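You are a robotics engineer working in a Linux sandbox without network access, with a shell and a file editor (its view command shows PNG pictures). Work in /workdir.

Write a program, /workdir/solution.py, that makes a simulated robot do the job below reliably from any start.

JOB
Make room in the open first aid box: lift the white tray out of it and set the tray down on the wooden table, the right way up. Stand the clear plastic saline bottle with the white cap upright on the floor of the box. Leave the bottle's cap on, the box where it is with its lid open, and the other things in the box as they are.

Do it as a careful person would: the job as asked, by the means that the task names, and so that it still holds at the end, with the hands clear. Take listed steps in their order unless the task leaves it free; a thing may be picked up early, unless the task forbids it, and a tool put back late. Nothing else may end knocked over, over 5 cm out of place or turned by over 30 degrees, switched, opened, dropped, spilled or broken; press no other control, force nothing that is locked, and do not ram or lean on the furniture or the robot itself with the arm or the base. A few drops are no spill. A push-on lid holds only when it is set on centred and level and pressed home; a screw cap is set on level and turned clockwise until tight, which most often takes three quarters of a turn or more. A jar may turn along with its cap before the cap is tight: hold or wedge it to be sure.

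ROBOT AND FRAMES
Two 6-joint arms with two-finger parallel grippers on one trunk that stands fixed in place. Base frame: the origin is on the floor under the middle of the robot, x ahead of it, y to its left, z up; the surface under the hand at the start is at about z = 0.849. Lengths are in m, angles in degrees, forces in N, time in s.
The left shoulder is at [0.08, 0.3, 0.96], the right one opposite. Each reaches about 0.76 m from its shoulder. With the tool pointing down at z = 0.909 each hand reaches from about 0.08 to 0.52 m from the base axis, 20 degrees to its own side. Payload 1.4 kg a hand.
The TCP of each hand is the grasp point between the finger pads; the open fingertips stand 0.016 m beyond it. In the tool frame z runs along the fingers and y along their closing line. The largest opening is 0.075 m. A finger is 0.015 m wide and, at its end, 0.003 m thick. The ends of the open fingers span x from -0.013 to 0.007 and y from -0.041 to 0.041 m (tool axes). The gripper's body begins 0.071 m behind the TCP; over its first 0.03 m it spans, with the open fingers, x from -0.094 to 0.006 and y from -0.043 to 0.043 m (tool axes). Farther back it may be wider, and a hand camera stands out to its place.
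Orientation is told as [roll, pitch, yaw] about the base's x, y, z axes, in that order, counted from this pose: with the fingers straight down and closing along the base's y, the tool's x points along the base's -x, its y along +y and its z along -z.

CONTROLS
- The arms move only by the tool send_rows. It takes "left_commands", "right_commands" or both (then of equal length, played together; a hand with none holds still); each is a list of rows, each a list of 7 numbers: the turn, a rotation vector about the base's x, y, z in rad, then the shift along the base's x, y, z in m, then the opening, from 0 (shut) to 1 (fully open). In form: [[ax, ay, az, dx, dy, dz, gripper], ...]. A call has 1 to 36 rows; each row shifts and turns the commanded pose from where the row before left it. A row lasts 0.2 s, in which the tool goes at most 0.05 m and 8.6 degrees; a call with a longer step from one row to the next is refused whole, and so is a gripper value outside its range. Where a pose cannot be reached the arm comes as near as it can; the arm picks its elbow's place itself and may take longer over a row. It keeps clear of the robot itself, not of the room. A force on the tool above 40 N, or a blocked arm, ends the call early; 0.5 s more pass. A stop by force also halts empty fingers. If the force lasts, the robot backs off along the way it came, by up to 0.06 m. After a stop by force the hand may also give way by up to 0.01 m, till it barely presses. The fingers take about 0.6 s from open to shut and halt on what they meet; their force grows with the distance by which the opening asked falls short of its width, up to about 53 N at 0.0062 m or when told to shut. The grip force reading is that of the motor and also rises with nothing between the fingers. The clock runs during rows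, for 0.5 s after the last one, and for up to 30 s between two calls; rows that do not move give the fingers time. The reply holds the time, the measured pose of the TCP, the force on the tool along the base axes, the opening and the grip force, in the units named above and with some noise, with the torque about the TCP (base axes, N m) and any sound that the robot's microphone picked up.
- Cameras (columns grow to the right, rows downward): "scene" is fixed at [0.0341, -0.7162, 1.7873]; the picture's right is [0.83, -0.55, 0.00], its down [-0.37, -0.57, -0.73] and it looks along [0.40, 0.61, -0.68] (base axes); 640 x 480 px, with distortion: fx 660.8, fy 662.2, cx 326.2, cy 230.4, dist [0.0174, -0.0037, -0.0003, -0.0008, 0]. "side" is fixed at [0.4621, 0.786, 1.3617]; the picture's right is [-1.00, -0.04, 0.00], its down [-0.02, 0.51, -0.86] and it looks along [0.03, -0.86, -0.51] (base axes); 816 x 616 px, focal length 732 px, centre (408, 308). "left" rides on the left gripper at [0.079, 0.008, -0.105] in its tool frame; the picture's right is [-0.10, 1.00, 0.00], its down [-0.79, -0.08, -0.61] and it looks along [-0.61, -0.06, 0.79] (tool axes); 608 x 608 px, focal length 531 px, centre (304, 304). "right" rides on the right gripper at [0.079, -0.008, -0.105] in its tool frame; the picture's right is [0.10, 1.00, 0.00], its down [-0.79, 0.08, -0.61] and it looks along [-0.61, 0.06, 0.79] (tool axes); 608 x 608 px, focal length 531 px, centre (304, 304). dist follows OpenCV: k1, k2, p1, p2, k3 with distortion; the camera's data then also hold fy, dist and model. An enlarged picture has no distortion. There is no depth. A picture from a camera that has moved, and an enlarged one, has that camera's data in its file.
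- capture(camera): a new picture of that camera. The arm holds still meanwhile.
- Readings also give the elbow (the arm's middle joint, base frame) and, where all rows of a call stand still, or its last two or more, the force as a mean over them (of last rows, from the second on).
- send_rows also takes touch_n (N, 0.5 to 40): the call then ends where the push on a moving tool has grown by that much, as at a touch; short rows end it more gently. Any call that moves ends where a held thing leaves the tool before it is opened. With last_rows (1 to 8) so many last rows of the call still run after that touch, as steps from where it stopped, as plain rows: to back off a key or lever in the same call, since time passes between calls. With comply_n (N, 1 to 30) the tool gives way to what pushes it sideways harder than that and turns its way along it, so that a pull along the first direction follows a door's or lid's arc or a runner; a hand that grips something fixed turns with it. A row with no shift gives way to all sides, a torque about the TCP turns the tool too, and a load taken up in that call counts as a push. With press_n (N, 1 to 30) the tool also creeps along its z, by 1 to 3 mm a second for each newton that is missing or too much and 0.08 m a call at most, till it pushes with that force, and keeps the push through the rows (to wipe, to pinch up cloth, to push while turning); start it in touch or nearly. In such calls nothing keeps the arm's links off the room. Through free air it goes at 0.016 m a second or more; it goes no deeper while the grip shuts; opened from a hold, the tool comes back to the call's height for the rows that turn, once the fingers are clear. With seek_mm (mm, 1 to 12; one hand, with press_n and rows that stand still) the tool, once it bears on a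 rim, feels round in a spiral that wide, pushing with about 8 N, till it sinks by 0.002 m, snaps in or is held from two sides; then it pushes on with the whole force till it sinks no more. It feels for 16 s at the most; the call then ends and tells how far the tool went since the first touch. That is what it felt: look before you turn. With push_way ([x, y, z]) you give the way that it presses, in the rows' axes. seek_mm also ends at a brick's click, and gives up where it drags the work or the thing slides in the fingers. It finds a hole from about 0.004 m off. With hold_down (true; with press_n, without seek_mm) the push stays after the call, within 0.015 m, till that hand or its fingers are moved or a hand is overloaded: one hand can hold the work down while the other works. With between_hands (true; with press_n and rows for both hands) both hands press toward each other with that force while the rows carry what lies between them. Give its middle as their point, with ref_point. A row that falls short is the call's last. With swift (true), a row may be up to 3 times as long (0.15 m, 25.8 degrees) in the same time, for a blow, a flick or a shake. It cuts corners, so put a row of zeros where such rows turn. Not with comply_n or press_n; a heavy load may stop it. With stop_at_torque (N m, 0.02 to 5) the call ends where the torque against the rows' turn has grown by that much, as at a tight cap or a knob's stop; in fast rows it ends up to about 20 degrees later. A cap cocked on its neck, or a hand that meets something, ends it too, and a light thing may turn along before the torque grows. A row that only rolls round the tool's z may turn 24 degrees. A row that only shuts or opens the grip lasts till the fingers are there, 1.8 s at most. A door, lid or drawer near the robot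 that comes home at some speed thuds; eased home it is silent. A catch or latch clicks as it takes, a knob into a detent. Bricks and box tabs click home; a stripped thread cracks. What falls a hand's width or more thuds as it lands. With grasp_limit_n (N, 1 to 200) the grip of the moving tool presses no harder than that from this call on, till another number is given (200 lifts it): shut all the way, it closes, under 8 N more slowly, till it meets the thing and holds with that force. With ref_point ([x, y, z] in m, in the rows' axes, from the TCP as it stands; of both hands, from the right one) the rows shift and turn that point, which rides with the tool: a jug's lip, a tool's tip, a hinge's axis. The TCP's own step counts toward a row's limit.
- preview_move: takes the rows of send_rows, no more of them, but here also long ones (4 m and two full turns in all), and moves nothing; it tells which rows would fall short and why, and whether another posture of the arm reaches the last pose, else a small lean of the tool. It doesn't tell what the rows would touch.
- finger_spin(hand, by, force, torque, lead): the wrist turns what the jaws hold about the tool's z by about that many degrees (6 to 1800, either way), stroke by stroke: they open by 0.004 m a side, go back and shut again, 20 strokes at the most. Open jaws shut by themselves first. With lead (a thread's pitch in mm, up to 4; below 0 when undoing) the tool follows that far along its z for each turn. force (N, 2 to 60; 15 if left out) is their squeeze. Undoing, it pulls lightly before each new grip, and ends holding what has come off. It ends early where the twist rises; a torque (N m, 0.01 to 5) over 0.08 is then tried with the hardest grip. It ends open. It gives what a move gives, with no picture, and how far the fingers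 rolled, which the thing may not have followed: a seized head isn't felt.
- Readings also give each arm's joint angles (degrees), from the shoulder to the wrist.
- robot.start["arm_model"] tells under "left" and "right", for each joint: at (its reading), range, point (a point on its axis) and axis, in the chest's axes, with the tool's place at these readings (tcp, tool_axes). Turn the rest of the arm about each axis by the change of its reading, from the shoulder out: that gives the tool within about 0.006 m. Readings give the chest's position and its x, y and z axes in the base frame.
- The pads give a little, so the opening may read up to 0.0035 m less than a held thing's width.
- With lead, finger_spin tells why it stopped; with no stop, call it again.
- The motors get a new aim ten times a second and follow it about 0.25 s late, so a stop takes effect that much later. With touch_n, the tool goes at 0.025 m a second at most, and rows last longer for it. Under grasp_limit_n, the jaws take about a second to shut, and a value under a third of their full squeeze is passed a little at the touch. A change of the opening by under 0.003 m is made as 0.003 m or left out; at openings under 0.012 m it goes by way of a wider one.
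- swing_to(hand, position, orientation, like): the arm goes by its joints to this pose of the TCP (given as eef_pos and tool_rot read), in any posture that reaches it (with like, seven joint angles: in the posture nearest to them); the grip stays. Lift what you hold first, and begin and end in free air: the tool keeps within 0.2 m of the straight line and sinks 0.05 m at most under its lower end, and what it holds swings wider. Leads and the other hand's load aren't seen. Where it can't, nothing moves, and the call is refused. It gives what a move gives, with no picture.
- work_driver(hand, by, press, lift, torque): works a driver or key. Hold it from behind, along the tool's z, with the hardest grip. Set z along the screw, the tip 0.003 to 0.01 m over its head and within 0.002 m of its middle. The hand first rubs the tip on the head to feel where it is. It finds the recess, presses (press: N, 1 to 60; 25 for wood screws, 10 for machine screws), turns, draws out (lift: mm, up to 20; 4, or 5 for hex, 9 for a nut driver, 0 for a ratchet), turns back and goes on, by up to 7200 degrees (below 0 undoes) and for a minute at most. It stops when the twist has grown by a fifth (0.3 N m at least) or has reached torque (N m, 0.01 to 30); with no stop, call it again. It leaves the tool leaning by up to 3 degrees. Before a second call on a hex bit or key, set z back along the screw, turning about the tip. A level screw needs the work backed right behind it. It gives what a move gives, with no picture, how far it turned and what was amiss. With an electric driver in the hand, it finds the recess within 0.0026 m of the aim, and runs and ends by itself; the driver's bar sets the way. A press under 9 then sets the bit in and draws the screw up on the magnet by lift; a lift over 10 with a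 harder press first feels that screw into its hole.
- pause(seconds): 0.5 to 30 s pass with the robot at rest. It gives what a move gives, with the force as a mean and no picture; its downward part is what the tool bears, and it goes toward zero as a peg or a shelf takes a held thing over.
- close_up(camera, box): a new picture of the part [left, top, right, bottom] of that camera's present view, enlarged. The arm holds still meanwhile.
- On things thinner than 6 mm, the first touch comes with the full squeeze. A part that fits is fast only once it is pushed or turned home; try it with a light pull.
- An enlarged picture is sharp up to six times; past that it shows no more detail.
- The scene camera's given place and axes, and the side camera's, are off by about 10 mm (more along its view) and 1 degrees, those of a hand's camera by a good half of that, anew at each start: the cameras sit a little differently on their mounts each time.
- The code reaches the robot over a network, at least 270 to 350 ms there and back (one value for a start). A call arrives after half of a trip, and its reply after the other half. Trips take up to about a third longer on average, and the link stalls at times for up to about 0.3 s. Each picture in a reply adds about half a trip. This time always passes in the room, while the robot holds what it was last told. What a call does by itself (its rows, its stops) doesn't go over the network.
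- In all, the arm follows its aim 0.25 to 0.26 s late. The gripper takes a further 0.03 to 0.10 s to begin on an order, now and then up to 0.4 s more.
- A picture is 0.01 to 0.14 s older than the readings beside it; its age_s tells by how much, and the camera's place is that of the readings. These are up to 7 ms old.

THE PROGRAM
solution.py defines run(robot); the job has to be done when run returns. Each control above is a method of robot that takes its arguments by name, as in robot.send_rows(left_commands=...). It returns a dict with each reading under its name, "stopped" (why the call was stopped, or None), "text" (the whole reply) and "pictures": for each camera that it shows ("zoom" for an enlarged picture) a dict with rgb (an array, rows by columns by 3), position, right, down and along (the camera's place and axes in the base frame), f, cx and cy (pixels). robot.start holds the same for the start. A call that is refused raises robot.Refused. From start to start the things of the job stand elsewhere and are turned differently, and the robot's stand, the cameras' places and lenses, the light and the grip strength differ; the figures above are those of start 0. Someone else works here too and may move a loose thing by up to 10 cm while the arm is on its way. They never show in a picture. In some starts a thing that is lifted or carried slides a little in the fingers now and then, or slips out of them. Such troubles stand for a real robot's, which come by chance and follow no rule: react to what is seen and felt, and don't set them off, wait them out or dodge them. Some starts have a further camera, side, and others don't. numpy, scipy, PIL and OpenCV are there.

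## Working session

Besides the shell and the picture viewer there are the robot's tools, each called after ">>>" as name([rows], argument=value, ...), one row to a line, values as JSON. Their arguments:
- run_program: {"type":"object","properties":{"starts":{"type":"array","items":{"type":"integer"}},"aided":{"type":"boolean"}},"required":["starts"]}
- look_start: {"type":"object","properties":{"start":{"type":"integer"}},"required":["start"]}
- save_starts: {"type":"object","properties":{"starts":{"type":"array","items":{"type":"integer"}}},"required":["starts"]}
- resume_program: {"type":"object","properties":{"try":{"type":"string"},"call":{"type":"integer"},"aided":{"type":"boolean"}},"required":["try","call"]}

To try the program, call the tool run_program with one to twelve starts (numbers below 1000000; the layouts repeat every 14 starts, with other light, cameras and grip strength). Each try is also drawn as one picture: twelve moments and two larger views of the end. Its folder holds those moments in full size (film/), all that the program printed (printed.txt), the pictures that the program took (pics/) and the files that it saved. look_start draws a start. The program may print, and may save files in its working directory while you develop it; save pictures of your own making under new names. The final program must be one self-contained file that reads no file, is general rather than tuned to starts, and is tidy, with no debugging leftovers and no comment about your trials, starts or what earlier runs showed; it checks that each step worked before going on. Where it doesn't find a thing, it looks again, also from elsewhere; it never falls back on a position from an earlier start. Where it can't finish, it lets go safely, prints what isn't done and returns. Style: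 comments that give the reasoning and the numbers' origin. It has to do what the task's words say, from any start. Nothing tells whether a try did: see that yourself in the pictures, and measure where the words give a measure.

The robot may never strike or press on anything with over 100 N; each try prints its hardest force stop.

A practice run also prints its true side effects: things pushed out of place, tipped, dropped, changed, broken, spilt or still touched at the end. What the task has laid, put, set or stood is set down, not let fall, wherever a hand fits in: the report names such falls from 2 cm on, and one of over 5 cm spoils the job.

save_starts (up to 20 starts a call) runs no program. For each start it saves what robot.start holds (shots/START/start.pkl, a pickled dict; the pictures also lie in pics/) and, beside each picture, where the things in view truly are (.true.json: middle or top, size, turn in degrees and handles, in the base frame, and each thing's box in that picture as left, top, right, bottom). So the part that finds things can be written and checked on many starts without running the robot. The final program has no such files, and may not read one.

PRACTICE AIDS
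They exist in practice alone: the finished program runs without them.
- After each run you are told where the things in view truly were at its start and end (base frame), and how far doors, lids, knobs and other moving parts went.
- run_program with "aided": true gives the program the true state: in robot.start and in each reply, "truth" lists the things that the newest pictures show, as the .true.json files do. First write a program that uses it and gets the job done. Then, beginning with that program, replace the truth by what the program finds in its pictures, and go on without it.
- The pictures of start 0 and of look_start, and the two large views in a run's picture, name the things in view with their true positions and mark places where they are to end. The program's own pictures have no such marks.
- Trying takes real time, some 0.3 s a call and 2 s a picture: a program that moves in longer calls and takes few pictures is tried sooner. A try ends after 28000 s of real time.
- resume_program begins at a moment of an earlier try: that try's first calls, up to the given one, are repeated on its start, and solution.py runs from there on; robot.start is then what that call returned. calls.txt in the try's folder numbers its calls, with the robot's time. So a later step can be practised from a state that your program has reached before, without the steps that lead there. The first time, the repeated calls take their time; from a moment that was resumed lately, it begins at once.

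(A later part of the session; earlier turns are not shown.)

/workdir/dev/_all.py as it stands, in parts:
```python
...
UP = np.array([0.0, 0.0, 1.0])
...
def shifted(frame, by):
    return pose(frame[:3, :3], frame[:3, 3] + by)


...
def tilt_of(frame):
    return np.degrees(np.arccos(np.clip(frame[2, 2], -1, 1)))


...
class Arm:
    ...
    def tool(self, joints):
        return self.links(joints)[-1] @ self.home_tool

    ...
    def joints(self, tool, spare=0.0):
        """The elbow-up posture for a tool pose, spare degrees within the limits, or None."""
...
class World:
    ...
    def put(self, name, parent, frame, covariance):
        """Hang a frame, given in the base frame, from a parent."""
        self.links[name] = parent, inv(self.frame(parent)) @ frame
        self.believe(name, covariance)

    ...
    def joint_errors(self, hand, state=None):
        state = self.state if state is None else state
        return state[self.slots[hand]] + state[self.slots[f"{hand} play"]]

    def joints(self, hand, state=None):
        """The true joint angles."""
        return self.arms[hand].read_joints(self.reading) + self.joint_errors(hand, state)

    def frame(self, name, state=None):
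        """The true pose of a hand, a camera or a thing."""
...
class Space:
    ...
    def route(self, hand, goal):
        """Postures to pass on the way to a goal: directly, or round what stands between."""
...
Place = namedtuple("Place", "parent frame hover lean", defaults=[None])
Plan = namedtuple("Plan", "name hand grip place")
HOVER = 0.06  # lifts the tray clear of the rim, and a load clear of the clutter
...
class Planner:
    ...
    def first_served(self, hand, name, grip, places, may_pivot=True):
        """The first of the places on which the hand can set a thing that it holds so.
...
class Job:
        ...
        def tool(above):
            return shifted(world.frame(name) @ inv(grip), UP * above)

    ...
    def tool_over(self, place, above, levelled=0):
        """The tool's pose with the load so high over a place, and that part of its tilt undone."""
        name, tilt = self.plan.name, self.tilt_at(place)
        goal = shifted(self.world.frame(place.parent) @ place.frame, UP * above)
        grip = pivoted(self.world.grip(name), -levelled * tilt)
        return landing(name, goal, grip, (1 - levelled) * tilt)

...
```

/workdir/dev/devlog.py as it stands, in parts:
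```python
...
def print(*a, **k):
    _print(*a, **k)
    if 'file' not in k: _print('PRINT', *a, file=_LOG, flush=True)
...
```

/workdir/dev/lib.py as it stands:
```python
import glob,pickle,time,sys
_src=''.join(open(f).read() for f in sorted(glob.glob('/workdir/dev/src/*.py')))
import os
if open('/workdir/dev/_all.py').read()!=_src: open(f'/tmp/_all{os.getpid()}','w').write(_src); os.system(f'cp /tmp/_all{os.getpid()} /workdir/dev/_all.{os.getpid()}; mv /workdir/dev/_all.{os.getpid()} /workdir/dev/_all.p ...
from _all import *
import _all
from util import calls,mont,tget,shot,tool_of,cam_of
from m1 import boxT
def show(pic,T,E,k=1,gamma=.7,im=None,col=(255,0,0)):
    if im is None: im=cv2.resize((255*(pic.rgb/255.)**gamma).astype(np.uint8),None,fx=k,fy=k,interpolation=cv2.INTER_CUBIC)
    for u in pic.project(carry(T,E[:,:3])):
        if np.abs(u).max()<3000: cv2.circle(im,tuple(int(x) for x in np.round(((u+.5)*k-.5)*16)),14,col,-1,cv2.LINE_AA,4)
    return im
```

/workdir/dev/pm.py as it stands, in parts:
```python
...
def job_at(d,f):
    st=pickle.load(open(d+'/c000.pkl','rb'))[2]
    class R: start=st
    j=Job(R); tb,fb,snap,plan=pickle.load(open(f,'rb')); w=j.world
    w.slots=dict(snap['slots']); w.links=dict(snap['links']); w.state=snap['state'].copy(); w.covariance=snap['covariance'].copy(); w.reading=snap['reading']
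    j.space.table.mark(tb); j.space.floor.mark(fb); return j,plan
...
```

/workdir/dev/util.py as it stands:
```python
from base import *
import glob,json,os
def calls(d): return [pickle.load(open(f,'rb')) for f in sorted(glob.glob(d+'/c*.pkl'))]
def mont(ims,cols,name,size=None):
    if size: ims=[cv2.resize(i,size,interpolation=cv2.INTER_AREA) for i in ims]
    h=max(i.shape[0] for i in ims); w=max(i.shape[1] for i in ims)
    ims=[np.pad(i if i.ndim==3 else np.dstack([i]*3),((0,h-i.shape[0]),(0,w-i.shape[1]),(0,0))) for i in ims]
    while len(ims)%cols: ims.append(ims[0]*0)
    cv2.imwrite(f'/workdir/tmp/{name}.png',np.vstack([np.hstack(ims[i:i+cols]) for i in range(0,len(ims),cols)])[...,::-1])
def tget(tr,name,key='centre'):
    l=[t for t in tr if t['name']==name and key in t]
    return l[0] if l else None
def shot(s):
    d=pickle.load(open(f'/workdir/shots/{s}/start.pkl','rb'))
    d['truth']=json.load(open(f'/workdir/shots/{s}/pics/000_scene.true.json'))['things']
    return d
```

```bash
cd /workdir; cat dev/src/40_arm.py dev/src/50_world.py
```

```text
# ----------------------------------------------------------------------------
# An arm's kinematics and bulk.
# ----------------------------------------------------------------------------

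@cache
def hand_balls(gap_mm):
    """Balls that cover the hand, in the tool's frame."""
    parts = [balls_along([(-44, 0, -85), (-44, 0, -200)], 31, 25),  # wrist
             balls_along([(-90, 0, -166), (-110, 0, -166)], 42, 25),  # its motor
             balls_along([(-15, 0, -118), (85, 0, -118)], 12, 15),  # camera rod
             balls_along([(95, -8, -117), (95, 8, -117)], 19, 20),  # camera
             balls_along([(-8, -45, -72), (-8, 45, -72), (-80, 45, -72), (-80, -45, -72),
                          (-8, -45, -72)], 17, 20)]  # slide
    for side in (1, -1):
        ribs = np.array([(3, 19, -55), (3, 4, -12), (3, 1, 13), (-7, 1, 13), (-32, 3, -18),
                         (-88, 8, -50), (-88, 19, -55), (3, 19, -55)])
        parts.append(balls_along((ribs + (0, gap_mm / 2, 0)) * (1, side, 1), 4, 12))
    return np.vstack(parts)


class Arm:
    JOINTS = [0, 1, 3, 4, 5, 6]  # the third of the seven readings is no joint
    # From arm_model: where the last two axes cross (tool frame), that point's
    # distance from the wrist's pitch axis, the upper arm, and the cranked forearm.
    WRIST, WRIST_DROP, UPPER, FORE = (-0.044, 0, -0.1663), 0.074, 0.264, (0.245, 0.06)

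    def __init__(self, hand, start):
        model = start["arm_model"][hand]
        chest = np.array(start["chest position"])
        self.hand, self.side = hand, 1 if hand == "left" else -1
        self.home, self.limits, self.points, self.axes = (
            np.array(model[key], float)[self.JOINTS] for key in ("at", "range", "point", "axis"))
        self.points += chest
        self.limits += 4, -4  # the command leads the joint, and must stay within range too
        self.limits[2, 0] = 28  # the elbow is straight at 14, and weak near there
        self.limits[4] = 25, 155  # farther out the wrist's axes line up
        self.home_tool = pose(Rotation.from_matrix(np.transpose(model["tool_axes"])).as_matrix(),
                              chest + model["tcp"])
        self.base = np.r_[self.points[0, :2], self.points[1, 2]]

    def read_joints(self, reading):
        return np.array(reading[f"{self.hand}_joint angles"])[self.JOINTS]

    def read_gap(self, reading):
        return reading[f"{self.hand}_finger_gap"]

    def read_squeeze(self, reading):
        return reading[f"{self.hand}_gripper_force"]

    def links(self, joints):
        """How each link has moved from its home pose."""
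        moves = [np.eye(4)]
        for axis, point, angle in zip(self.axes, self.points, joints - self.home):
            moves.append(moves[-1] @ hinge(axis, point, angle))
        return moves[1:]

    def tool(self, joints):
        return self.links(joints)[-1] @ self.home_tool

    def levers(self, joints):
        """The torque on each joint from a newton of weight at the TCP."""
        links = self.links(joints)
        tcp = (links[-1] @ self.home_tool)[:3, 3]
        return np.array([link[:3, :3] @ axis @ np.cross(UP, tcp - carry(link, point))
                         for link, axis, point in zip(links, self.axes, self.points)])

    def joints(self, tool, spare=0.0):
        """The elbow-up posture for a tool pose, spare degrees within the limits, or None."""
        wrist = carry(tool, self.WRIST) - self.base
        swing = heading(wrist)
        axes = turn("z", -swing) @ tool[:3, :3]
        lean = heading((-axes[2, 2], axes[0, 2]))
        sideways = np.degrees(np.arcsin(np.clip(axes[1, 2], -1, 1)))
        roll = heading(((turn("y", -lean) @ turn("x", sideways)).T @ axes @ TOOL_DOWN)[:, 0])
        shoulder = norm(self.points[1, :2] - self.points[0, :2])
        out = np.hypot(*wrist[:2]) - shoulder - self.WRIST_DROP * np.sin(np.radians(lean))
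        up = wrist[2] + self.WRIST_DROP * np.cos(np.radians(lean))
        fore = np.hypot(*self.FORE)
        cosine = (out ** 2 + up ** 2 - self.UPPER ** 2 - fore ** 2) / (2 * self.UPPER * fore)
        if abs(cosine) > 1:
            return None
        bend = np.arccos(cosine)
        lift = heading((up, out)) - heading((self.UPPER + fore * cosine, fore * np.sin(bend)))
        elbow = np.degrees(bend) + heading(self.FORE)
        joints = np.array([-self.side * swing, lift, elbow, 180 - lean - lift - elbow,
                           90 + self.side * sideways, self.side * roll])
        return joints if self.slack(joints) >= spare else None

    def slack(self, joints):
        """Degrees to the nearest joint limit."""
        return min(np.min(joints - self.limits[:, 0]), np.min(self.limits[:, 1] - joints))

    def balls(self, joints, gap):
        """Balls that cover the hand, the forearm and the upper arm's outer half."""
        links = self.links(joints)
        bones = [carry(links[k], self.points[k]) for k in (1, 2, 3)]
        centres = np.vstack([np.linspace(a, b, 7) for a, b in zip(bones, bones[1:])])[3:]
        return np.vstack([carry_balls(links[-1] @ self.home_tool, hand_balls(round(gap / MM))),
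                          np.c_[centres, np.full(len(centres), 0.048)]])


# ----------------------------------------------------------------------------
# What is where: one Kalman filter over the things, the cameras and the joints.
# ----------------------------------------------------------------------------

HANDS = ("left", "right")
TABLE_Z = 0.849  # about, says the task; the stand's height varies by a centimetre or so

# How well how many edge points match, at which twist from the expected pose, and what that
# tells the filter.
Fit = namedtuple("Fit", "quality count twist information evidence")


def other_hand(hand):
    return HANDS[hand == "left"]


def on_top_spread(degrees, metres):
    """Uncertainty of a thing that stands on something level: it slides and turns only."""
    return spread((0.1, 0.1, degrees), np.array([metres, metres, 0.3 * MM]))


class World:
    """Frames hang from parents, and each has six error terms in the filter's state.

    The box is rigid and stands level, so each sight of it tells where the camera
    truly is. That calibrates the cameras' mounts and the joints' offsets, and with
    them where the fingers truly are.
    """

    # Degrees: a joint's lasting offset, and its play and sag, which change with the
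    # posture. Together they make the 2 to 6 degrees that the task names.
    OFFSET = np.array([0.5, 0.6, 0.6, 2.0, 2.0, 2.0])
    PLAY = np.array([0.15, 0.15, 0.15, 0.3, 0.4, 0.4])
    SIGHT_NOISE = spread(0.15, 0.5 * MM)  # what the shapes themselves are off by
    # The least match that counts as seeing a thing, beyond that of its surroundings.
    SEEN = 0.21
    FOUND = 0.29  # a search tries many places, so its best has to match better

    def __init__(self, start):
        self.arms = {hand: Arm(hand, start) for hand in HANDS}
        self.reading = start
        self.slots, self.links, self.lost_at = {}, {}, {}
        self.state, self.covariance = np.zeros(0), np.zeros((0, 0))
        self.put("table", None, pose(at=UP * TABLE_Z), spread(0, UP * 0.012))
        for hand in HANDS:
            self.believe(hand, np.diag(self.OFFSET ** 2))
            self.believe(f"{hand} play", np.diag(self.PLAY ** 2))
        for camera, data in start["pictures"].items():
            axes = Rotation.from_matrix(np.c_[data["right"], data["down"], data["along"]])
            # The task gives 1 degree and 10 mm, more along the view; half that on a hand.
            doubt = spread(1.0, np.array([8, 8, 16]) * MM) / (4 if camera in HANDS else 1)
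            self.put(f"{camera} camera", camera if camera in HANDS else None,
                     pose(axes.as_matrix(), data["position"]), doubt)

    # -- the filter

    def believe(self, name, covariance):
        """Start six error terms afresh."""
        if name not in self.slots:
            self.slots[name] = slice(len(self.state), len(self.state) + 6)
            self.state, self.covariance = np.pad(self.state, (0, 6)), np.pad(self.covariance, (0, 6))
        slot = self.slots[name]
        self.state[slot] = self.covariance[slot] = self.covariance[:, slot] = 0
        self.covariance[slot, slot] = covariance

    def twin(self):
        """A copy on which to try a guess."""
        twin = copy(self)
        vars(twin).update({key: copy(value) for key, value in vars(self).items()})
        return twin

    def become(self, twin):
        vars(self).update(vars(twin))

    def put(self, name, parent, frame, covariance):
        """Hang a frame, given in the base frame, from a parent."""
        self.links[name] = parent, inv(self.frame(parent)) @ frame
        self.believe(name, covariance)

    def take(self, hand, name, pinch):
        """From now on the thing goes with the hand, whose fingers have centred this point of it."""
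        tool, frame = self.frame(hand), self.frame(name)
        self.put(name, hand, shifted(frame, -carry(inv(tool) @ frame, pinch)[1] * tool[:3, 1]), 0)
        self.believe(name, self.leeway(name) / 4)

    def release(self, name, parent):
        """From now on the thing stands level on the table, or on the box's floor."""
        local = inv(self.frame(parent)) @ self.frame(name)
        level = pose(turn("z", heading(local[:, 0])), (*local[:2, 3], BOX_FLOOR * (parent == "box")))
        self.put(name, parent, self.frame(parent) @ level, on_top_spread(2, 3 * MM))

    def leeway(self, name):
        """How far a thing may have been nudged, or slid in the fingers, since last seen."""
        parent, frame = self.parent(name), self.frame(name)
        if (name, parent) == ("tray", "box"):  # it can only slide along the ledge
            return spread(0.2, np.array([0.4, 5, 0.3]) * MM)
        if parent in HANDS and name == "tray":  # its wall stays between the pads, but it sags
            return spread_about(pose(at=inv(self.grip(name))[:3, 3]),
                                spread((3, 5, 1), np.array([4, 1, 4]) * MM))
        if parent in HANDS:
            return spread_about(inv(self.grip(name)), spread((3, 5, 3), np.array([4, 2, 4]) * MM))
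        middle = inv(frame) @ pose(at=self.middle(name))
        return spread_about(middle, spread(4, np.array([5, 5, 8]) * MM) if parent == "askew"
                            else on_top_spread(2, 5 * MM))

    def forget(self, name):
        """A thing's place is no longer known, nor that of what it holds."""
        for thing in reversed(self.things()):
            if name in (thing, self.parent(thing)):
                self.lost_at[thing] = self.middle(thing)[:2]
                del self.links[thing]

    def things(self):
        return [name for name in SHAPES if name in self.links]

    def parent(self, name):
        """The table, the box or a hand; "askew" if it rests on edges; None if unknown."""
        return self.links.get(name, [None])[0]

    def load(self, hand):
        """The name of what the hand holds, or None."""
        return next((name for name in SHAPES if self.parent(name) == hand), None)

    def grip(self, name):
        """A held thing's pose in the tool's frame."""
        return inv(self.frame(self.parent(name))) @ self.frame(name)

    def joint_errors(self, hand, state=None):
        state = self.state if state is None else state
        return state[self.slots[hand]] + state[self.slots[f"{hand} play"]]

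    def joints(self, hand, state=None):
        """The true joint angles."""
        return self.arms[hand].read_joints(self.reading) + self.joint_errors(hand, state)

    def frame(self, name, state=None):
        """The true pose of a hand, a camera or a thing."""
        state = self.state if state is None else state
        if name in (None, "askew"):
            return np.eye(4)
        if name in HANDS:
            return self.arms[name].tool(self.joints(name, state))
        parent, nominal = self.links[name]
        return self.frame(parent, state) @ nominal @ twist(state[self.slots[name]])

    def middle(self, name):
        return carry(self.frame(name), SHAPES[name].MIDDLE)

    def follow(self, reading):
        """Take new readings. What is known of the play fades as the arm moves on."""
        for hand, arm in self.arms.items():
            kept = np.exp(-norm(arm.read_joints(reading) - arm.read_joints(self.reading)) / 80)
            slot = self.slots[f"{hand} play"]
            self.state[slot] *= kept
            self.covariance[slot] *= kept
            self.covariance[:, slot] *= kept
            self.covariance[slot, slot] += (1 - kept ** 2) * np.diag(self.PLAY ** 2)
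        self.reading = reading

    def predict(self, picture, name):
        """A frame as the camera should see it, and how that depends on the state."""
        def seen(state):
            return inv(self.frame(f"{picture.camera} camera", state)) @ self.frame(name, state)

        expected = seen(self.state)
        changes = inv(expected) @ np.array([seen(self.state + d)
                                            for d in np.eye(len(self.state)) * 1e-5])
        return expected, np.c_[rotation_vector(changes[:, :3, :3]), changes[:, :3, 3]].T / 1e-5

    def learn(self, name, slopes, fit, leeway):
        """Update the state from a fit. If only a move of the thing explains it, allow that."""
        def solve(prior):
            found = np.linalg.solve(inv(prior) + fit.information, fit.evidence)
            return found, found @ fit.evidence  # the latter is the drop in chi squared

        prior = slopes @ self.covariance @ slopes.T + self.SIGHT_NOISE
        if solve(prior + leeway)[1] - solve(prior)[1] > 25:  # five standard deviations
            self.covariance[self.slots[name], self.slots[name]] += leeway
            prior = slopes @ self.covariance @ slopes.T + self.SIGHT_NOISE
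        gain = self.covariance @ slopes.T @ inv(prior)
        self.state += gain @ solve(prior)[0]
        self.covariance -= gain @ (prior - inv(inv(prior) + fit.information)) @ gain.T
        self.covariance = (self.covariance + self.covariance.T) / 2

    # -- what hides what

    def arm_balls(self, hand):
        arm = self.arms[hand]
        return arm.balls(self.joints(hand), arm.read_gap(self.reading))

    def hand_mask(self, picture):
        """The pixels of a hand camera's picture that show the hand itself."""
        hand = picture.camera
        tool = inv(self.frame(f"{hand} camera")) @ self.frame(hand)
        finger = np.vstack([[(6, 26, -70), (6, 23, -50)], FINGER, [(-90, 5, -62)]]) * MM
        finger += (0, self.arms[hand].read_gap(self.reading) / 2, 0)
        slide = np.array([(6, -90, -62), (6, 90, -62), (6, 90, -110), (6, -90, -110)]) * MM
        mask = np.zeros(picture.rgb.shape[:2], np.uint8)
        for corners in (finger, finger * (1, -1, 1), slide):
            cv2.fillPoly(mask, [np.rint(picture.project(carry(tool, corners))).astype(np.int32)], 1)
        return cv2.dilate(mask, np.ones((len(mask) // 55,) * 2)) > 0

    def in_sight(self, picture, points, but=None):
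        """Which points (base frame) lie in the picture, hidden by no arm and no other thing."""
        camera = self.frame(f"{picture.camera} camera")
        local = carry(inv(camera), points)
        pixels = picture.project(local)
        shown = picture.contains(pixels) & (local[:, 2] > 0.03)
        if picture.camera in HANDS:
            columns, rows = np.rint(pixels[shown]).astype(int).T
            shown[shown] = ~self.hand_mask(picture)[rows, columns]
        lengths = norm(points - camera[:3, 3], axis=1, keepdims=True)
        rays = (points - camera[:3, 3]) / lengths
        for hand in set(HANDS) - {picture.camera}:
            balls = self.arm_balls(hand)
            centres = balls[:, :3] - camera[:3, 3]
            along = rays[shown] @ centres.T
            near = (centres ** 2).sum(1) - along ** 2 < (balls[:, 3] + 4 * MM) ** 2
            shown[shown] = ~np.any(near & (along > 0) & (along < lengths[shown]), axis=1)
        for name in set(self.things()) - {but}:
            if name == "box":  # its contents may hide whatever is low inside it
                local = carry(inv(self.frame(name)), points)
                shown &= (ring_width(local) > 0.066) | (local[:, 2] > 0.05)
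            # Walk each line of sight past the thing, in steps finer than the box's wall is thick.
            size = SHAPES[name].SIZE
            nearest = rays[shown] @ (self.middle(name) - camera[:3, 3])
            walk = np.minimum(nearest[:, None] + np.arange(-size, size, 5 * MM),
                              lengths[shown] - 4 * MM)
            walk = camera[:3, 3] + rays[shown, None] * walk[..., None]
            depth = SHAPES[name].distance(carry(inv(self.frame(name)), walk))
            shown[shown] = np.all(depth > -0.5 * MM, axis=1)
        return shown

    # -- seeing things

    def fit(self, picture, edges_at, expected, doubt, tries=5):
        """Match edges to a picture near an expected pose."""
        edges = edges_at(expected)
        fits = [Fit(0, len(edges), np.zeros(6), None, None)]
        if len(edges) < 20:  # too few to count either way
            return fits[0]._replace(count=0)
        # Poses drawn from the uncertainty are scored roughly; the best are refined.
        draws = np.random.default_rng(0).normal(size=(4000, 6)) @ np.linalg.cholesky(doubt).T
        draws *= np.linspace(0.2, 1.5, len(draws))[:, None]
        some = edges[::len(edges) // 150 + 1]
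        moves = (Rotation.from_rotvec(draws[:, :3]).as_matrix() - np.eye(3)) @ some[:, :3].T
        moves = (moves.transpose(0, 2, 1) + draws[:, None, 3:]) @ expected[:3, :3].T
        order = np.argsort(-picture.coarse_scores(expected, some, moves))
        stiffness = inv(doubt)
        for first in [np.zeros(6), *draws[order[:tries]]]:
            frame = expected @ twist(first)
            for reaches in ((6, 5, 4, 4, 3, 3, 3), (2, 2, 2, 1.5, 1.5, 1.5, 1, 1, 1)):
                shown = edges_at(frame)
                if len(shown) < max(20, len(edges) // 4):
                    break
                for reach in reaches:
                    information, pull = picture.pull(frame, shown, reach)
                    so_far = untwist(inv(expected) @ frame)
                    frame = frame @ twist(np.linalg.solve(information + stiffness,
                                                          pull - stiffness @ so_far))
            else:
                # A pose far out in the uncertainty has to match a little better.
                quality = picture.match(frame, shown) - 0.001 * so_far @ stiffness @ so_far
                evidence = information @ so_far + pull
                fits.append(Fit(quality, len(shown), so_far, information, evidence))
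        return max(fits, key=lambda fit: fit.quality)

    def fit_thing(self, picture, name, expected, doubt, tries):
        camera = self.frame(f"{picture.camera} camera")

        def edges_at(frame):
            edges = plain_edges(name, inv(frame)[:3, 3])
            return edges[self.in_sight(picture, carry(camera @ frame, edges[:, :3]), name)]

        return self.fit(picture, edges_at, expected, doubt, tries)

    def share(self, picture, name):
        """The part of a thing's edges that the picture should show."""
        frame = self.frame(name)
        edges = plain_edges(name, carry(inv(frame), self.frame(f"{picture.camera} camera")[:3, 3]))
        return self.in_sight(picture, carry(frame, edges[:, :3]), name).sum() / max(len(edges), 1)

    def weigh(self, picture, name, stray):
        """Look for a thing where it should be, within stray times its leeway, and learn from it.

        Returns the weight of evidence: above 0 if the thing is seen, below 0 if it isn't there,
        0 if the picture can't tell. A good and full view gives about 0.3.
        """
        # A small piece of outline would match something else. A hand's camera is so near
        # that less of it will do.
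        if self.share(picture, name) < (0.2 if picture.camera in HANDS else 0.4):
            return 0
        expected, slopes = self.predict(picture, name)
        leeway = stray ** 2 * self.leeway(name)
        doubt = 2 * slopes @ self.covariance @ slopes.T + self.SIGHT_NOISE + leeway
        fit = self.fit_thing(picture, name, expected, doubt, 8)
        excess = fit.quality - (self.FOUND if name == "box" else self.SEEN)
        if excess > 0:
            self.learn(name, slopes, fit, leeway)
        return excess * fit.count / SHAPES[name].POINTS

    def sight(self, picture, name, stray=1):
        """True if the thing is seen, False if it isn't there, None if the picture can't tell."""
        weight = self.weigh(picture, name, stray)
        return None if -0.02 < weight <= 0 else bool(weight > 0)  # a near miss tells nothing

    def weigh_all(self, pictures, name, stray):
        """The same for pictures of one moment. Once one has shown the thing, it has no leeway."""
        weights = []
        for picture in pictures:
            weights.append(self.weigh(picture, name, stray * (max(weights, default=0) <= 0)))
        return weights

    def sight_fingers(self, picture):
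        """The fingers in a hand's own picture tell how its camera sits on the hand."""
        hand = picture.camera
        edges = finger_edges(self.arms[hand].read_gap(self.reading))
        expected, slopes = self.predict(picture, hand)
        fit = self.fit(picture,
                       lambda frame: edges[picture.contains(picture.outline(frame, edges)[0])],
                       expected, slopes @ self.covariance @ slopes.T + self.SIGHT_NOISE)
        if fit.quality > 0.5:  # black fingers stand out far better than white things
            self.learn(hand, slopes, fit, leeway=0)

    def guesses(self, picture, name, attitudes, low, high, tile=0.08):
        """Where over a part of the table a thing may be, in one of these attitudes."""
        shape, pitch = SHAPES[name], 0.005
        camera, table = self.frame(f"{picture.camera} camera"), self.frame("table")
        ticks = np.arange(-tile / 2, tile / 2, pitch)
        shifts = np.array([(x, y, 0) for x, y in product(ticks, ticks)])
        moves, found = (shifts @ camera[:3, :3])[:, None], []
        tiles = (np.arange(a + tile / 2, b + tile / 2, tile) for a, b in zip(low, high))
        for x, y in product(*tiles):
            best = (0, None)
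            for attitude in attitudes:
                place = table @ shifted(attitude, (x, y, 0))
                frame = inv(camera) @ place
                if picture.contains(picture.project(carry(frame, shape.MIDDLE) + moves)).any():
                    edges = shape.edges(inv(frame)[:3, 3])
                    scores = picture.coarse_scores(frame, edges[::len(edges) // 130 + 1], moves)
                    if scores.max() > best[0]:
                        best = scores.max(), shifted(place, shifts[scores.argmax()])
            if best[0]:
                found.append(best)
        return [place for _, place in sorted(found, key=lambda guess: -guess[0])[:12]]

    def refine(self, picture, name, parent, frame):
        """How well a rough guess can be made to match one picture, and a twin that holds it."""
        twin = self.twin()
        twin.put(name, parent, frame, 0)
        # A mostly hidden outline would match the rim of whatever hides it.
        if parent not in HANDS and not (twin.share(picture, name) > 0.5
                                        and twin.colourless(picture, name)):
            return 0, twin
        expected, slopes = twin.predict(picture, name)
        doubt = slopes @ twin.covariance @ slopes.T + self.SIGHT_NOISE + twin.leeway(name)
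        fit = twin.fit_thing(picture, name, expected, doubt, 2)
        own_part = twin.leeway(name) @ inv(doubt) @ fit.twist  # the rest is the camera's
        twin.put(name, parent, frame @ twist(own_part), 4 * twin.leeway(name))
        return (fit.quality >= self.FOUND) * (fit.quality - self.SEEN) * fit.count, twin

    def adopt(self, name, guesses, pictures, least):
        """Put a thing at the guess that has most support from the pictures, if that is enough.

        A guess is the picture that suggested it, a parent and a pose.
        """
        refined = [(*self.refine(picture, name, *guess), picture.camera)
                   for picture, *guess in guesses]
        best = None
        for merit, twin, camera in sorted(refined, key=lambda entry: -entry[0])[:6]:
            if merit > 0:
                in_order = sorted(pictures, key=lambda picture: picture.camera != camera)
                support = sum(twin.weigh_all(in_order, name, stray=0))
                # A thing that is free to tilt always fits a little better.
                support *= 0.85 if twin.parent(name) == "askew" else 1
                if support > least:
                    best, least = twin, support
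        if best:
            self.become(best)
        return best is not None

    def colourless(self, picture, name):
        """The saline bottle is clear above its label; a brown one or bare wood is not."""
        if name != "bottle":
            return True
        frame = inv(self.frame(f"{picture.camera} camera")) @ self.frame(name)
        red, _, blue = picture.colours(carry(frame, np.linspace(0.08, 0.115, 8)[:, None] * UP)).T
        return np.median(red / blue) < 1.3
```

```bash
cd /workdir/dev; cat devlog.py; ls; sed -n 1,40p t16.py; grep -h -B0 "route" ../runs/017_*/log.txt | wc -l; for f in ../runs/017_*/log.txt; do awk '/tcp \[/{l=1} /^\[.*send_rows/{if($0 !~ /travel/ && $0 !~ /straight/) l=0} /route/{if(l) printf "%s | ", $0}' $f; echo; done
```

```text
# ---- development logging (not part of the final program)
import pickle, time, traceback, sys, zlib
np.set_printoptions(precision=1, suppress=True, linewidth=200)
_LOG = open('log.txt', 'w'); _N = [0]; _JOB = []; _TRUTH = {}
def _log(*a):
    print(*a, file=_LOG, flush=True)
def _f6(s): return np.r_[np.degrees(s[:3]), s[3:] * 1e3]
class _Robot:
    def __init__(s, robot):
        s.r = robot; s.start = robot.start; s.Refused = robot.Refused
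        if NOSIDE: s.start = dict(s.start, pictures={k: v for k, v in s.start['pictures'].items() if k != 'side'})
        s.save('start', {}, s.start)
    def save(s, name, kw, r):
        pickle.dump((name, kw, r), open(f'c{_N[0]:03d}.pkl', 'wb')); _N[0] += 1
    def __getattr__(s, name):
        def f(**kw):
            r = getattr(s.r, name)(**kw); s.save(name, kw, r)
            who = '<'.join(fr.name for fr in traceback.extract_stack()[::-1][1:6] if fr.name not in ('play', '_trace', 'trace', '<listcomp>', '_picture', 'picture'))
            o = f'[{_N[0]-1}] {name} {who} '
            if name == 'send_rows':
                h = 'left' if 'left_commands' in kw else 'right'
                o += f"{h} n={len(kw[h+'_commands'])} t={r['time']} F={r[h+'_wrist_force']} gap={r[h+'_finger_gap']} gf={r[h+'_gripper_force']} " + (f"STOP {r['stopped']}" if r['stopped'] else '')
                o += ' '.join(l for l in r['text'].split('\n') if 'out of' in l or 'hear' in l or 'short' in l)
            else: o += str(kw.get('camera', ''))
            _log(o); return r
        return f
def _wrap(cls, name):
    def deco(f):
        old = getattr(cls, name)
        def g(*a, **k): return f(old, *a, **k)
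        g.__code__ = g.__code__.replace(co_name='play'); setattr(cls, name, g)
    return deco
@_wrap(Body, 'trace')
def _trace(old, s, hand, postures, pace, *aa, **k):
    r = old(s, hand, postures, pace, *aa, **k); a = s.world.arms[hand]
    _log('     miss', _f6(step_between(a.tool(postures[-1]), s.world.frame(hand))), 'q', s.world.joints(hand).round(), 'trim', _f6(s.trim[hand]), 'at', s.world.frame(hand)[:3, 3] * 1e3)
    return r
@_wrap(Body, 'picture')
def _picture(old, s, *a, **k):
    p = old(s, *a, **k); p.n = _N[0] - 1; return p
@_wrap(Picture, 'halved')
def _halved(old, s):
    p = old(s); p.n = getattr(s, 'n', None); return p
_FIT = [None]; _Q = []; _S = []
@_wrap(World, 'fit')
def _fit(old, s, *a, **k):
    _FIT[0] = old(s, *a, **k); _Q.append(_FIT[0][0] if _FIT[0] else 0); return _FIT[0]
def _snap(s): return dict(slots=dict(s.slots), links=dict(s.links), state=s.state.copy(), covariance=s.covariance.copy(), reading={k: v for k, v in s.reading.items() if k != 'pictures'})
@_wrap(World, 'weigh')
def _sight(old, s, picture, name, *a, **k):
    _FIT[0] = None; t = time.process_time(); b = _snap(s); cam = picture.camera + ' camera'; A = inv(s.frame(cam)) @ s.frame(name); W = s.frame(name)
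    r = old(s, picture, name, *a, **k); B = inv(s.frame(cam)) @ s.frame(name); T = s.frame(name)
    if not r: return r
    _S.append((getattr(picture, 'n', None), picture.camera, name, r > 0, b, _snap(s), _FIT[0] and _FIT[0][0]))
    _log(f'   sight#{len(_S)-1} {picture.camera} {name}@{s.links[name][0]} {r:+.2f} q={_FIT[0][0] if _FIT[0] else -1:.2f} rel', _f6(untwist(inv(A) @ B)), 'now', T[:3, 3] * 1e3, f'yaw {heading(T[:,0]):.1f} tilt {tilt_of(T):.1f}' + (f' tcp {inv(s.grip(name))[:3,3]*1e3} lean {lean_of(s.grip(name)):.0f}' if s.parent(name) in HANDS else ''))
    return r
@_wrap(World, 'adopt')
def _adopt(old, s, name, guesses, pictures, *a, **k):
    t = time.process_time(); del _Q[:]; _log('   adopt...'); r = old(s, name, guesses, pictures, *a, **k); _log(f'   adopt {[p.camera for p in pictures]} {name} {r}', [round(float(q), 2) for q in sorted(_Q)[::-1][:6]], f'{time.process_time()-t:.1f}s', r and (s.parent(name), s.frame(name)[:3, 3] * 1e3, round(tilt_of(s.frame(name))))); return r
@_wrap(Planner, 'plan')
def _plan(old, s, name, places, *a, **k):
    t = time.process_time(); r = old(s, name, places, *a, **k)
    _log(f'PLAN {name} places={len(places)}', r and (r.hand, round(lean_of(r.grip)), inv(r.grip)[:3, 3] * 1e3, r.place.parent, r.place.frame[:3, 3] * 1e3, round(heading(r.place.frame[:, 0])), round(r.place.hover, 3)), f'{time.process_time()-t:.1f}s', 'errors', s.world.joint_errors('left'), s.world.joint_errors('right'))
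    pickle.dump((s.space.table.bare, s.space.floor.bare, _snap(s.world), r and (r.hand, r.grip, tuple(r.place))), open(f'plan{_N[0]:03d}_{name}.pkl', 'wb'))
    return r
@_wrap(Space, 'route')
def _route(old, s, hand, goal):
    t = time.process_time(); r = old(s, hand, goal); _log('   route', (r[1] - r[0])[1:3], (r[2] - r[3])[1:3], f'{time.process_time()-t:.1f}s'); return r
@_wrap(Job, 'pick')
def _pick(old, s):
    old(s)
    # practice only: let the load go once, to exercise the recovery
    if s.plan.name in INJECT:
        INJECT.remove(s.plan.name); h = s.plan.hand; rng = np.random.default_rng(int(s.world.reading['time'] * 10)); b = s.body
        a = rng.uniform(0, 6.28); v = np.r_[np.cos(a), np.sin(a), 0.3] * rng.uniform(0.002, 0.008)
        if s.plan.name == 'bottle':
            a = rng.uniform(-1.9, 1.9); H = hinge((-np.sin(a), np.cos(a), 0), b.command[h][:3, 3], 4)
            b.play(h, [shifted(np.linalg.matrix_power(H, k) @ b.command[h], -UP * 0.01 * k) for k in range(1, 5)]); v = 0 * v
        b.gap[h] = s.world.arms[h].read_gap(s.world.reading) + 0.014
        with suppress(Trouble): b.play(h, [shifted(b.command[h], v * k) for k in range(1, 5)])
        with suppress(Trouble): b.fingers(h, 0)
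        print('injected drop of', s.plan.name)
_print = print
def print(*a, **k):
    _print(*a, **k)
    if 'file' not in k: _print('PRINT', *a, file=_LOG, flush=True)
_run = run
def run(robot):
    t = time.time()
    try: _run(_Robot(robot))
    except Exception: print(traceback.format_exc()[-900:])
    pickle.dump(_S, open('sights.pkl', 'wb'))
    print(f'calls {_N[0]} real {time.time()-t:.0f}s cpu {time.process_time():.0f}s')
_all.py
ba.py
base.py
bot.py
bundle.py
devlog.py
ds.py
e1.py
e2.py
ed.py
f1.py
fing.py
fr.pkl
fr.py
fr2.py
fr3.py
k0.py
k1.py
lib.py
m1.py
m2.py
m3.py
m4.py
m5.py
mk.sh
mv.py
p1.py
pm.py
rf.py
rfb.py
src
src_v1
src_v2
src_v3
src_v4
st.py
sv.py
sv2.py
t1.py
t10.py
t11.py
t12.py
t13.py
t14.py
t15.py
t16.py
t2.py
t3.py
t4.py
t5.py
t6.py
t7.py
t7b.py
t7c.py
t8.py
t9.py
util.py
vf.py
# close hand-camera sights of the tray under variants of the model
from sv import *
old=Tray.edges.__func__
def variant(unsigned):
    def edges(cls,eye):
        corners = cls.CORNERS[(eye[0] / cls.CORNERS[:, 0] > 1) | (eye[1] < WALL_Y)]
        dividers = cls.DIVIDERS[cls.plan_distance(crossings(cls.DIVIDERS, eye, TRAY_HEIGHT)) < 0]
        near = np.vstack([cls.OUTER, cls.FOOT]) * (1, 1, 1, 1, 1, 1, 0); near = np.vstack([near[facing(near, eye) > 0.25], corners])
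        e=np.vstack([cls.OUTER, cls.INNER, dividers, corners, cls.FOOT[facing(cls.FOOT, eye) > 0.25]])
        if norm(eye)>0.22: return e
        e[np.arange(len(e))%unsigned[1]<unsigned[0],6]=0
        return np.vstack([e if eye[2]>TRAY_HEIGHT+3*MM else near]+[np.c_[near[:, :3] + by * near[:, 3:6], near[:, 3:]] for by in (-1.5 * MM, 1.5 * MM)])
    return edges
V=[variant((1,3)),variant((1,2)),variant((2,3))]; rows=[]
for d in sorted(sum((glob.glob(f'/workdir/runs/{p}') for p in sys.argv[2:]),[])):
    try: d,S,st=load(d.split('/')[-1])
    except Exception: continue
    done=set()
    for i,(n,cam,name,r,b,a,q) in enumerate(S):
        if name!='tray' or n is None or n in done or cam not in HANDS: continue
        done.add(n); w=world_at(st,b); eye=carry(inv(w.frame('tray')),w.frame(cam+' camera')[:3,3])
        if norm(eye)>0.22: continue
        pic=pic_of(d,n).halved(); held=w.parent(name) in HANDS; row=[held,lean_of(inv(w.frame(cam))@w.frame('tray'))]
        for v in V:
            Tray.edges=classmethod(v); w=world_at(st,b); A=inv(w.frame('tray'))@w.frame(cam)
            x=w.weigh(pic,name,1); B=inv(w.frame('tray'))@w.frame(cam); s=step_between(A,B)
            w=world_at(st,b); p,N=w.links['tray']; w.links['tray']=(p,N@pose(turn('y',12*held),(0,-0.02*(not held),0.0))); y=w.weigh(pic,name,0)
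            row+=[x,norm(s[3:])*1e3,np.degrees(norm(s[:3])),y]
        rows.append((d[14:],i,row))
pickle.dump(rows,open(sys.argv[1],'wb'))
731
   route [0. 0.] [-22. -12.] 0.5s |    route [  4.5 -24.2] [0. 0.] 0.3s | 
   route [0. 0.] [-22.  12.] 0.2s |    route [-22.  12.] [0. 0.] 0.2s | 
   route [-10.  12.] [-2.3 -6.3] 0.2s |    route [-10. -12.] [0. 0.] 0.2s | 
   route [-10.   0.] [-10.   0.] 0.5s |    route [-10. -12.] [0. 0.] 0.2s | 
   route [0. 0.] [ -4.2 -16.2] 0.2s |    route [-22.  12.] [0. 0.] 0.1s | 
   route [-22.   0.] [0. 0.] 0.8s |    route [-22.  12.] [0. 0.] 0.1s | 
   route [-10.   0.] [  0. -12.] 1.4s |    route [-22.  12.] [0. 0.] 0.2s | 
   route [-10.  12.] [0. 0.] 0.2s |    route [-10. -12.] [0. 0.] 0.2s | 
   route [0. 0.] [-10. -12.] 0.3s |    route [-10.   0.] [-10.   0.] 0.2s |    route [  4.8 -24.2] [-10.  12.] 0.2s | 
   route [0. 0.] [-11.1  -2.8] 0.1s |    route [-22.  12.] [0. 0.] 0.1s | 
   route [  0. -12.] [ -3.  -10.1] 1.8s |    route [-6.2 -0.3] [0. 0.] 0.1s |    route [-10. -12.] [0. 0.] 0.2s | 
   route [0. 0.] [-22. -12.] 1.5s |    route [-22.  12.] [0. 0.] 0.1s | 
```

```bash
cd /workdir/dev; rm -rf src_v5; cp -r src src_v5; sed -n 1,30p sv.py; sed -n 1,20p pm.py
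```

```text
# sv.py run ids... : draw sights (before = blue, after = red)
from lib import *
def load(d):
    d=glob.glob(f'/workdir/runs/{d}')[0]; return d,pickle.load(open(d+'/sights.pkl','rb')),pickle.load(open(d+'/c000.pkl','rb'))[2]
def world_at(st,snap):
    w=World(st); w.slots=dict(snap['slots']); w.links=dict(snap['links']); w.state=snap['state'].copy(); w.covariance=snap['covariance'].copy(); w.reading=snap['reading']; return w
def pic_of(d,n):
    name,kw,r=pickle.load(open(f'{d}/c{n:03d}.pkl','rb')); return Picture(kw['camera'],list(r['pictures'].values())[0])
if __name__=='__main__':
    d,S,st=load(sys.argv[1]); ims=[]
    for i in sys.argv[2:]:
        if i[0]=='c': ims.append(pic_of(d,int(i[1:])).rgb); continue
        n,cam,name,r,b,a,q=S[int(i)]; pic=pic_of(d,n); im=None
        for snap,col in ((b,(0,80,255)),(a,(255,0,0))):
            w=world_at(st,snap); F=inv(w.frame(cam+' camera'))@w.frame(name); E=SHAPES[name].edges(inv(F)[:3,3]); E=E[w.in_sight(pic,carry(w.frame(name),E[:,:3]),name)]
            im=show(pic,F,E,im=im,col=col,gamma=.9)
        cv2.putText(im,f'{i} {cam} {name} {r} {q or 0:.2f}',(5,20),0,.6,(0,255,0),2); ims.append(im)
    mont(ims,min(3,len(ims)) if len(ims)!=4 else 2,'a')
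# pm.py run... : draw the plan maps
from sv import *
def job_at(d,f):
    st=pickle.load(open(d+'/c000.pkl','rb'))[2]
    class R: start=st
    j=Job(R); tb,fb,snap,plan=pickle.load(open(f,'rb')); w=j.world
    w.slots=dict(snap['slots']); w.links=dict(snap['links']); w.state=snap['state'].copy(); w.covariance=snap['covariance'].copy(); w.reading=snap['reading']
    j.space.table.mark(tb); j.space.floor.mark(fb); return j,plan
def draw(j,plan,name='tray'):
    s=j.space.table; P=carry(j.world.frame('table'),s.points); im=np.zeros((*s.bare.shape,3),np.uint8); im[s.bare]=(200,160,90)
    for n in j.world.things():
        for z in (0.02,0.11): im[(SHAPES[n].distance(carry(inv(j.world.frame(n)),P+UP*z))<0).reshape(s.bare.shape)]=(255,255,255) if n!='tray' else (150,150,255)
    if plan: im[(SHAPES[name].distance(carry(inv(j.world.frame(plan[2][0])@plan[2][1]),P+UP*0.02))<0).reshape(s.bare.shape)]=(0,255,0)
    return cv2.resize(im[::-1,::-1],None,fx=3,fy=3,interpolation=cv2.INTER_NEAREST)
if __name__=='__main__':
    ims=[]
    for r in sys.argv[1:]:
        d=glob.glob(f'/workdir/runs/{r}')[0]; f=sorted(glob.glob(d+'/plan*tray.pkl'))[0]; j,plan=job_at(d,f); im=draw(j,plan); cv2.putText(im,r,(5,20),0,.6,(0,255,0),2); ims.append(im)
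    mont(ims,2,'a')
```

```bash
cd /workdir/dev; export OMP_NUM_THREADS=1 OPENBLAS_NUM_THREADS=1; cat lib.py | head -12
cat > t17.py <<'EOF'
# loaded routes: how far the load is drawn back, how high it goes, how much it tilts
from pm import *
import time
rows=[]
for d in sorted(sum((glob.glob(f'/workdir/runs/{p}') for p in sys.argv[1:]),[])):
    for f in sorted(glob.glob(d+'/plan*.pkl')):
        j,plan=job_at(d,f)
        if not plan: continue
        name=f.split('_')[-1][:-4]; hand,grip,place=plan; place=Place(*place); w=j.world; arm=w.arms[hand]
        if tilt_of(w.frame(name))>10: continue
        j.plan=Plan(name,hand,grip,place)
        q=arm.joints(shifted(w.frame(name)@inv(grip),UP*HOVER),-3)
        r=dict(w.reading); r[f'{hand}_joint angles']=np.insert(q-w.joint_errors(hand),2,0); r[f'{hand}_finger_gap']=0.002 if name=='tray' else 0.0274; w.reading=r
        w.put(name,hand,w.frame(hand)@grip,0)
        t=time.process_time()
        try: R=j.space.route(hand,arm.joints(j.tool_over(place,place.hover),-3))
        except Trouble as e: print(d[14:],name,e); continue
        t=time.process_time()-t
        F=np.array([arm.tool(x)@grip for a,b in zip(R,R[1:]) for x in np.linspace(a,b,12)]); P=F[:,:3,3]
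        back=min(P[0,0],P[-1,0])-P[:,0].min(); back0=max(P[0,0]-P[11,0],0); back1=max(P[-1,0]-P[24,0],0)
        print(f'{d[14:]:14s}{name:7s}{hand:6s} back {back*1e3:4.0f} ({back0*1e3:4.0f},{back1*1e3:4.0f}) top {(P[:,2].max()-w.frame("table")[2,3])*1e3:4.0f} tilt {max(map(tilt_of,F)):4.0f} len {norm(np.diff(R,axis=0),axis=1).sum():4.0f} {t:.1f}s')
EOF
python3 t17.py '017*' '014*' > /tmp/old.txt; cat /tmp/old.txt
```

```text
import glob,pickle,time,sys
_src=''.join(open(f).read() for f in sorted(glob.glob('/workdir/dev/src/*.py')))
import os
if open('/workdir/dev/_all.py').read()!=_src: open(f'/tmp/_all{os.getpid()}','w').write(_src); os.system(f'cp /tmp/_all{os.getpid()} /workdir/dev/_all.{os.getpid()}; mv /workdir/dev/_all.{os.getpid()} /workdir/dev/_all.py')
from _all import *
import _all
from util import calls,mont,tget,shot,tool_of,cam_of
from m1 import boxT
def show(pic,T,E,k=1,gamma=.7,im=None,col=(255,0,0)):
    if im is None: im=cv2.resize((255*(pic.rgb/255.)**gamma).astype(np.uint8),None,fx=k,fy=k,interpolation=cv2.INTER_CUBIC)
    for u in pic.project(carry(T,E[:,:3])):
        if np.abs(u).max()<3000: cv2.circle(im,tuple(int(x) for x in np.round(((u+.5)*k-.5)*16)),14,col,-1,cv2.LINE_AA,4)
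014_start12   tray   left   back   18 (  18,  37) top  209 tilt    4 len  103 0.7sTraceback (most recent call last):
  File "/workdir/dev/t17.py", line 16, in <module>
    try: R=j.space.route(hand,arm.joints(j.tool_over(place,place.hover),-3))
           ~~~~~~~~~~~~~^^^^^^^^^^^^^^^^^^^^^^^^^^^^^^^^^^^^^^^^^^^^^^^^^^^^
  File "/workdir/dev/_all.py", line 1091, in route
    arm, start, goal = self.world.arms[hand], tuple(self.world.joints(hand)), tuple(goal)
                                                                              ~~~~~^^^^^^
TypeError: 'NoneType' object is not iterable
```

```bash
cd /workdir/dev; export OMP_NUM_THREADS=1 OPENBLAS_NUM_THREADS=1
python3 - <<'EOF'
s=open('t17.py').read()
s=s.replace("        t=time.process_time()\n","        place=j.planner.first_served(hand,name,grip,[place])\n        if place is None: print(d[14:],name,'unserved'); continue\n        t=time.process_time()\n")
open('t17.py','w').write(s)
EOF
python3 t17.py '017*' '014*' > /tmp/old.txt; cat /tmp/old.txt; python3 pm.py 017_start61 017_start56 017_start57 017_start65 
```

```text
014_start12   tray   left   back   18 (  18,  37) top  209 tilt    4 len  103 0.7s
014_start12   bottle right  back    0 (   0,   0) top  162 tilt    1 len  122 0.2s
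014_start13   tray   left   back  103 (   0, 103) top  185 tilt    1 len   80 1.7s
014_start13   bottle left   back    0 (   0,   0) top  161 tilt    0 len   83 0.3s
014_start20   tray   left   back    0 (  21,   0) top  170 tilt    1 len   97 0.3s
014_start20   bottle left   back    0 (   0,   0) top  166 tilt    0 len   61 0.2s
014_start7    tray   left   back    0 (   0,   0) top  169 tilt    1 len   75 0.1s
014_start7    bottle left   back    0 (   0,   0) top  151 tilt    0 len   62 0.1s
017_start55   tray   left   back  146 (   0, 146) top  264 tilt    1 len  104 0.6s
017_start55   bottle left   back    0 (   0,  55) top  159 tilt    0 len   84 0.3s
017_start56   tray   left   back   53 (  20,  53) top  204 tilt    1 len   82 0.6s
017_start56   bottle left   back    0 (   0,   0) top  183 tilt   14 len   60 0.2s
017_start57   tray   left   back    0 (   2,   0) top  171 tilt    1 len   88 0.2s
017_start57   bottle left   back    0 (   0,   0) top  173 tilt    0 len   55 0.2s
017_start58   tray   left   back    3 (   3,  76) top  219 tilt    5 len  119 0.4s
017_start58   bottle left   back   61 (  61,   0) top  160 tilt    0 len   62 0.2s
017_start59   tray   left   back    0 (   0,   0) top  173 tilt   12 len   55 0.1s
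017_start59   bottle left   back    0 (   0,   0) top  163 tilt    0 len   78 0.1s
017_start60   tray   right  back    0 (  12,   0) top  309 tilt   35 len  143 0.6s
017_start60   bottle left   back    3 (   3,   0) top  159 tilt    0 len   71 0.1s
017_start61   tray   left   back   26 (  26,  17) top  216 tilt   15 len  180 1.2s
017_start61   bottle left   back  127 ( 127,   0) top  151 tilt    0 len   70 0.2s
017_start62   tray   left   back   18 (  18,   0) top  171 tilt    4 len   82 0.1s
017_start62   bottle left   back    0 (   0,   0) top  166 tilt    0 len   61 0.2s
017_start63   tray   left   back   45 (   0,  45) top  165 tilt    0 len   89 0.4s
017_start63   bottle left   back    0 (   0,   0) top  153 tilt    0 len   63 0.1s
017_start63   bottle left   back    0 (   0,   0) top  180 tilt    0 len   82 0.3s
017_start63   bottle left   back    0 (   0,   0) top  180 tilt    0 len   82 0.3s
017_start64   tray   left   back    0 (   0,   0) top  174 tilt   12 len   74 0.1s
017_start64   bottle left   back    0 (   0,   0) top  161 tilt    0 len   76 0.1s
017_start65   tray   left   back   30 (  30,   0) top  204 tilt    6 len   83 1.9s
017_start65   bottle left   back    0 (   0,   0) top  162 tilt    0 len   68 0.2s
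017_start65   bottle left   back    0 (   0,   0) top  162 tilt    0 len   68 0.2s
017_start65   bottle left   back   58 (  58,   0) top  156 tilt    0 len   69 0.2s
017_start66   tray   left   back   26 (   0,  26) top  262 tilt   21 len  166 1.3s
017_start66   bottle left   back    0 (   0,   0) top  160 tilt    0 len   78 0.1s
```

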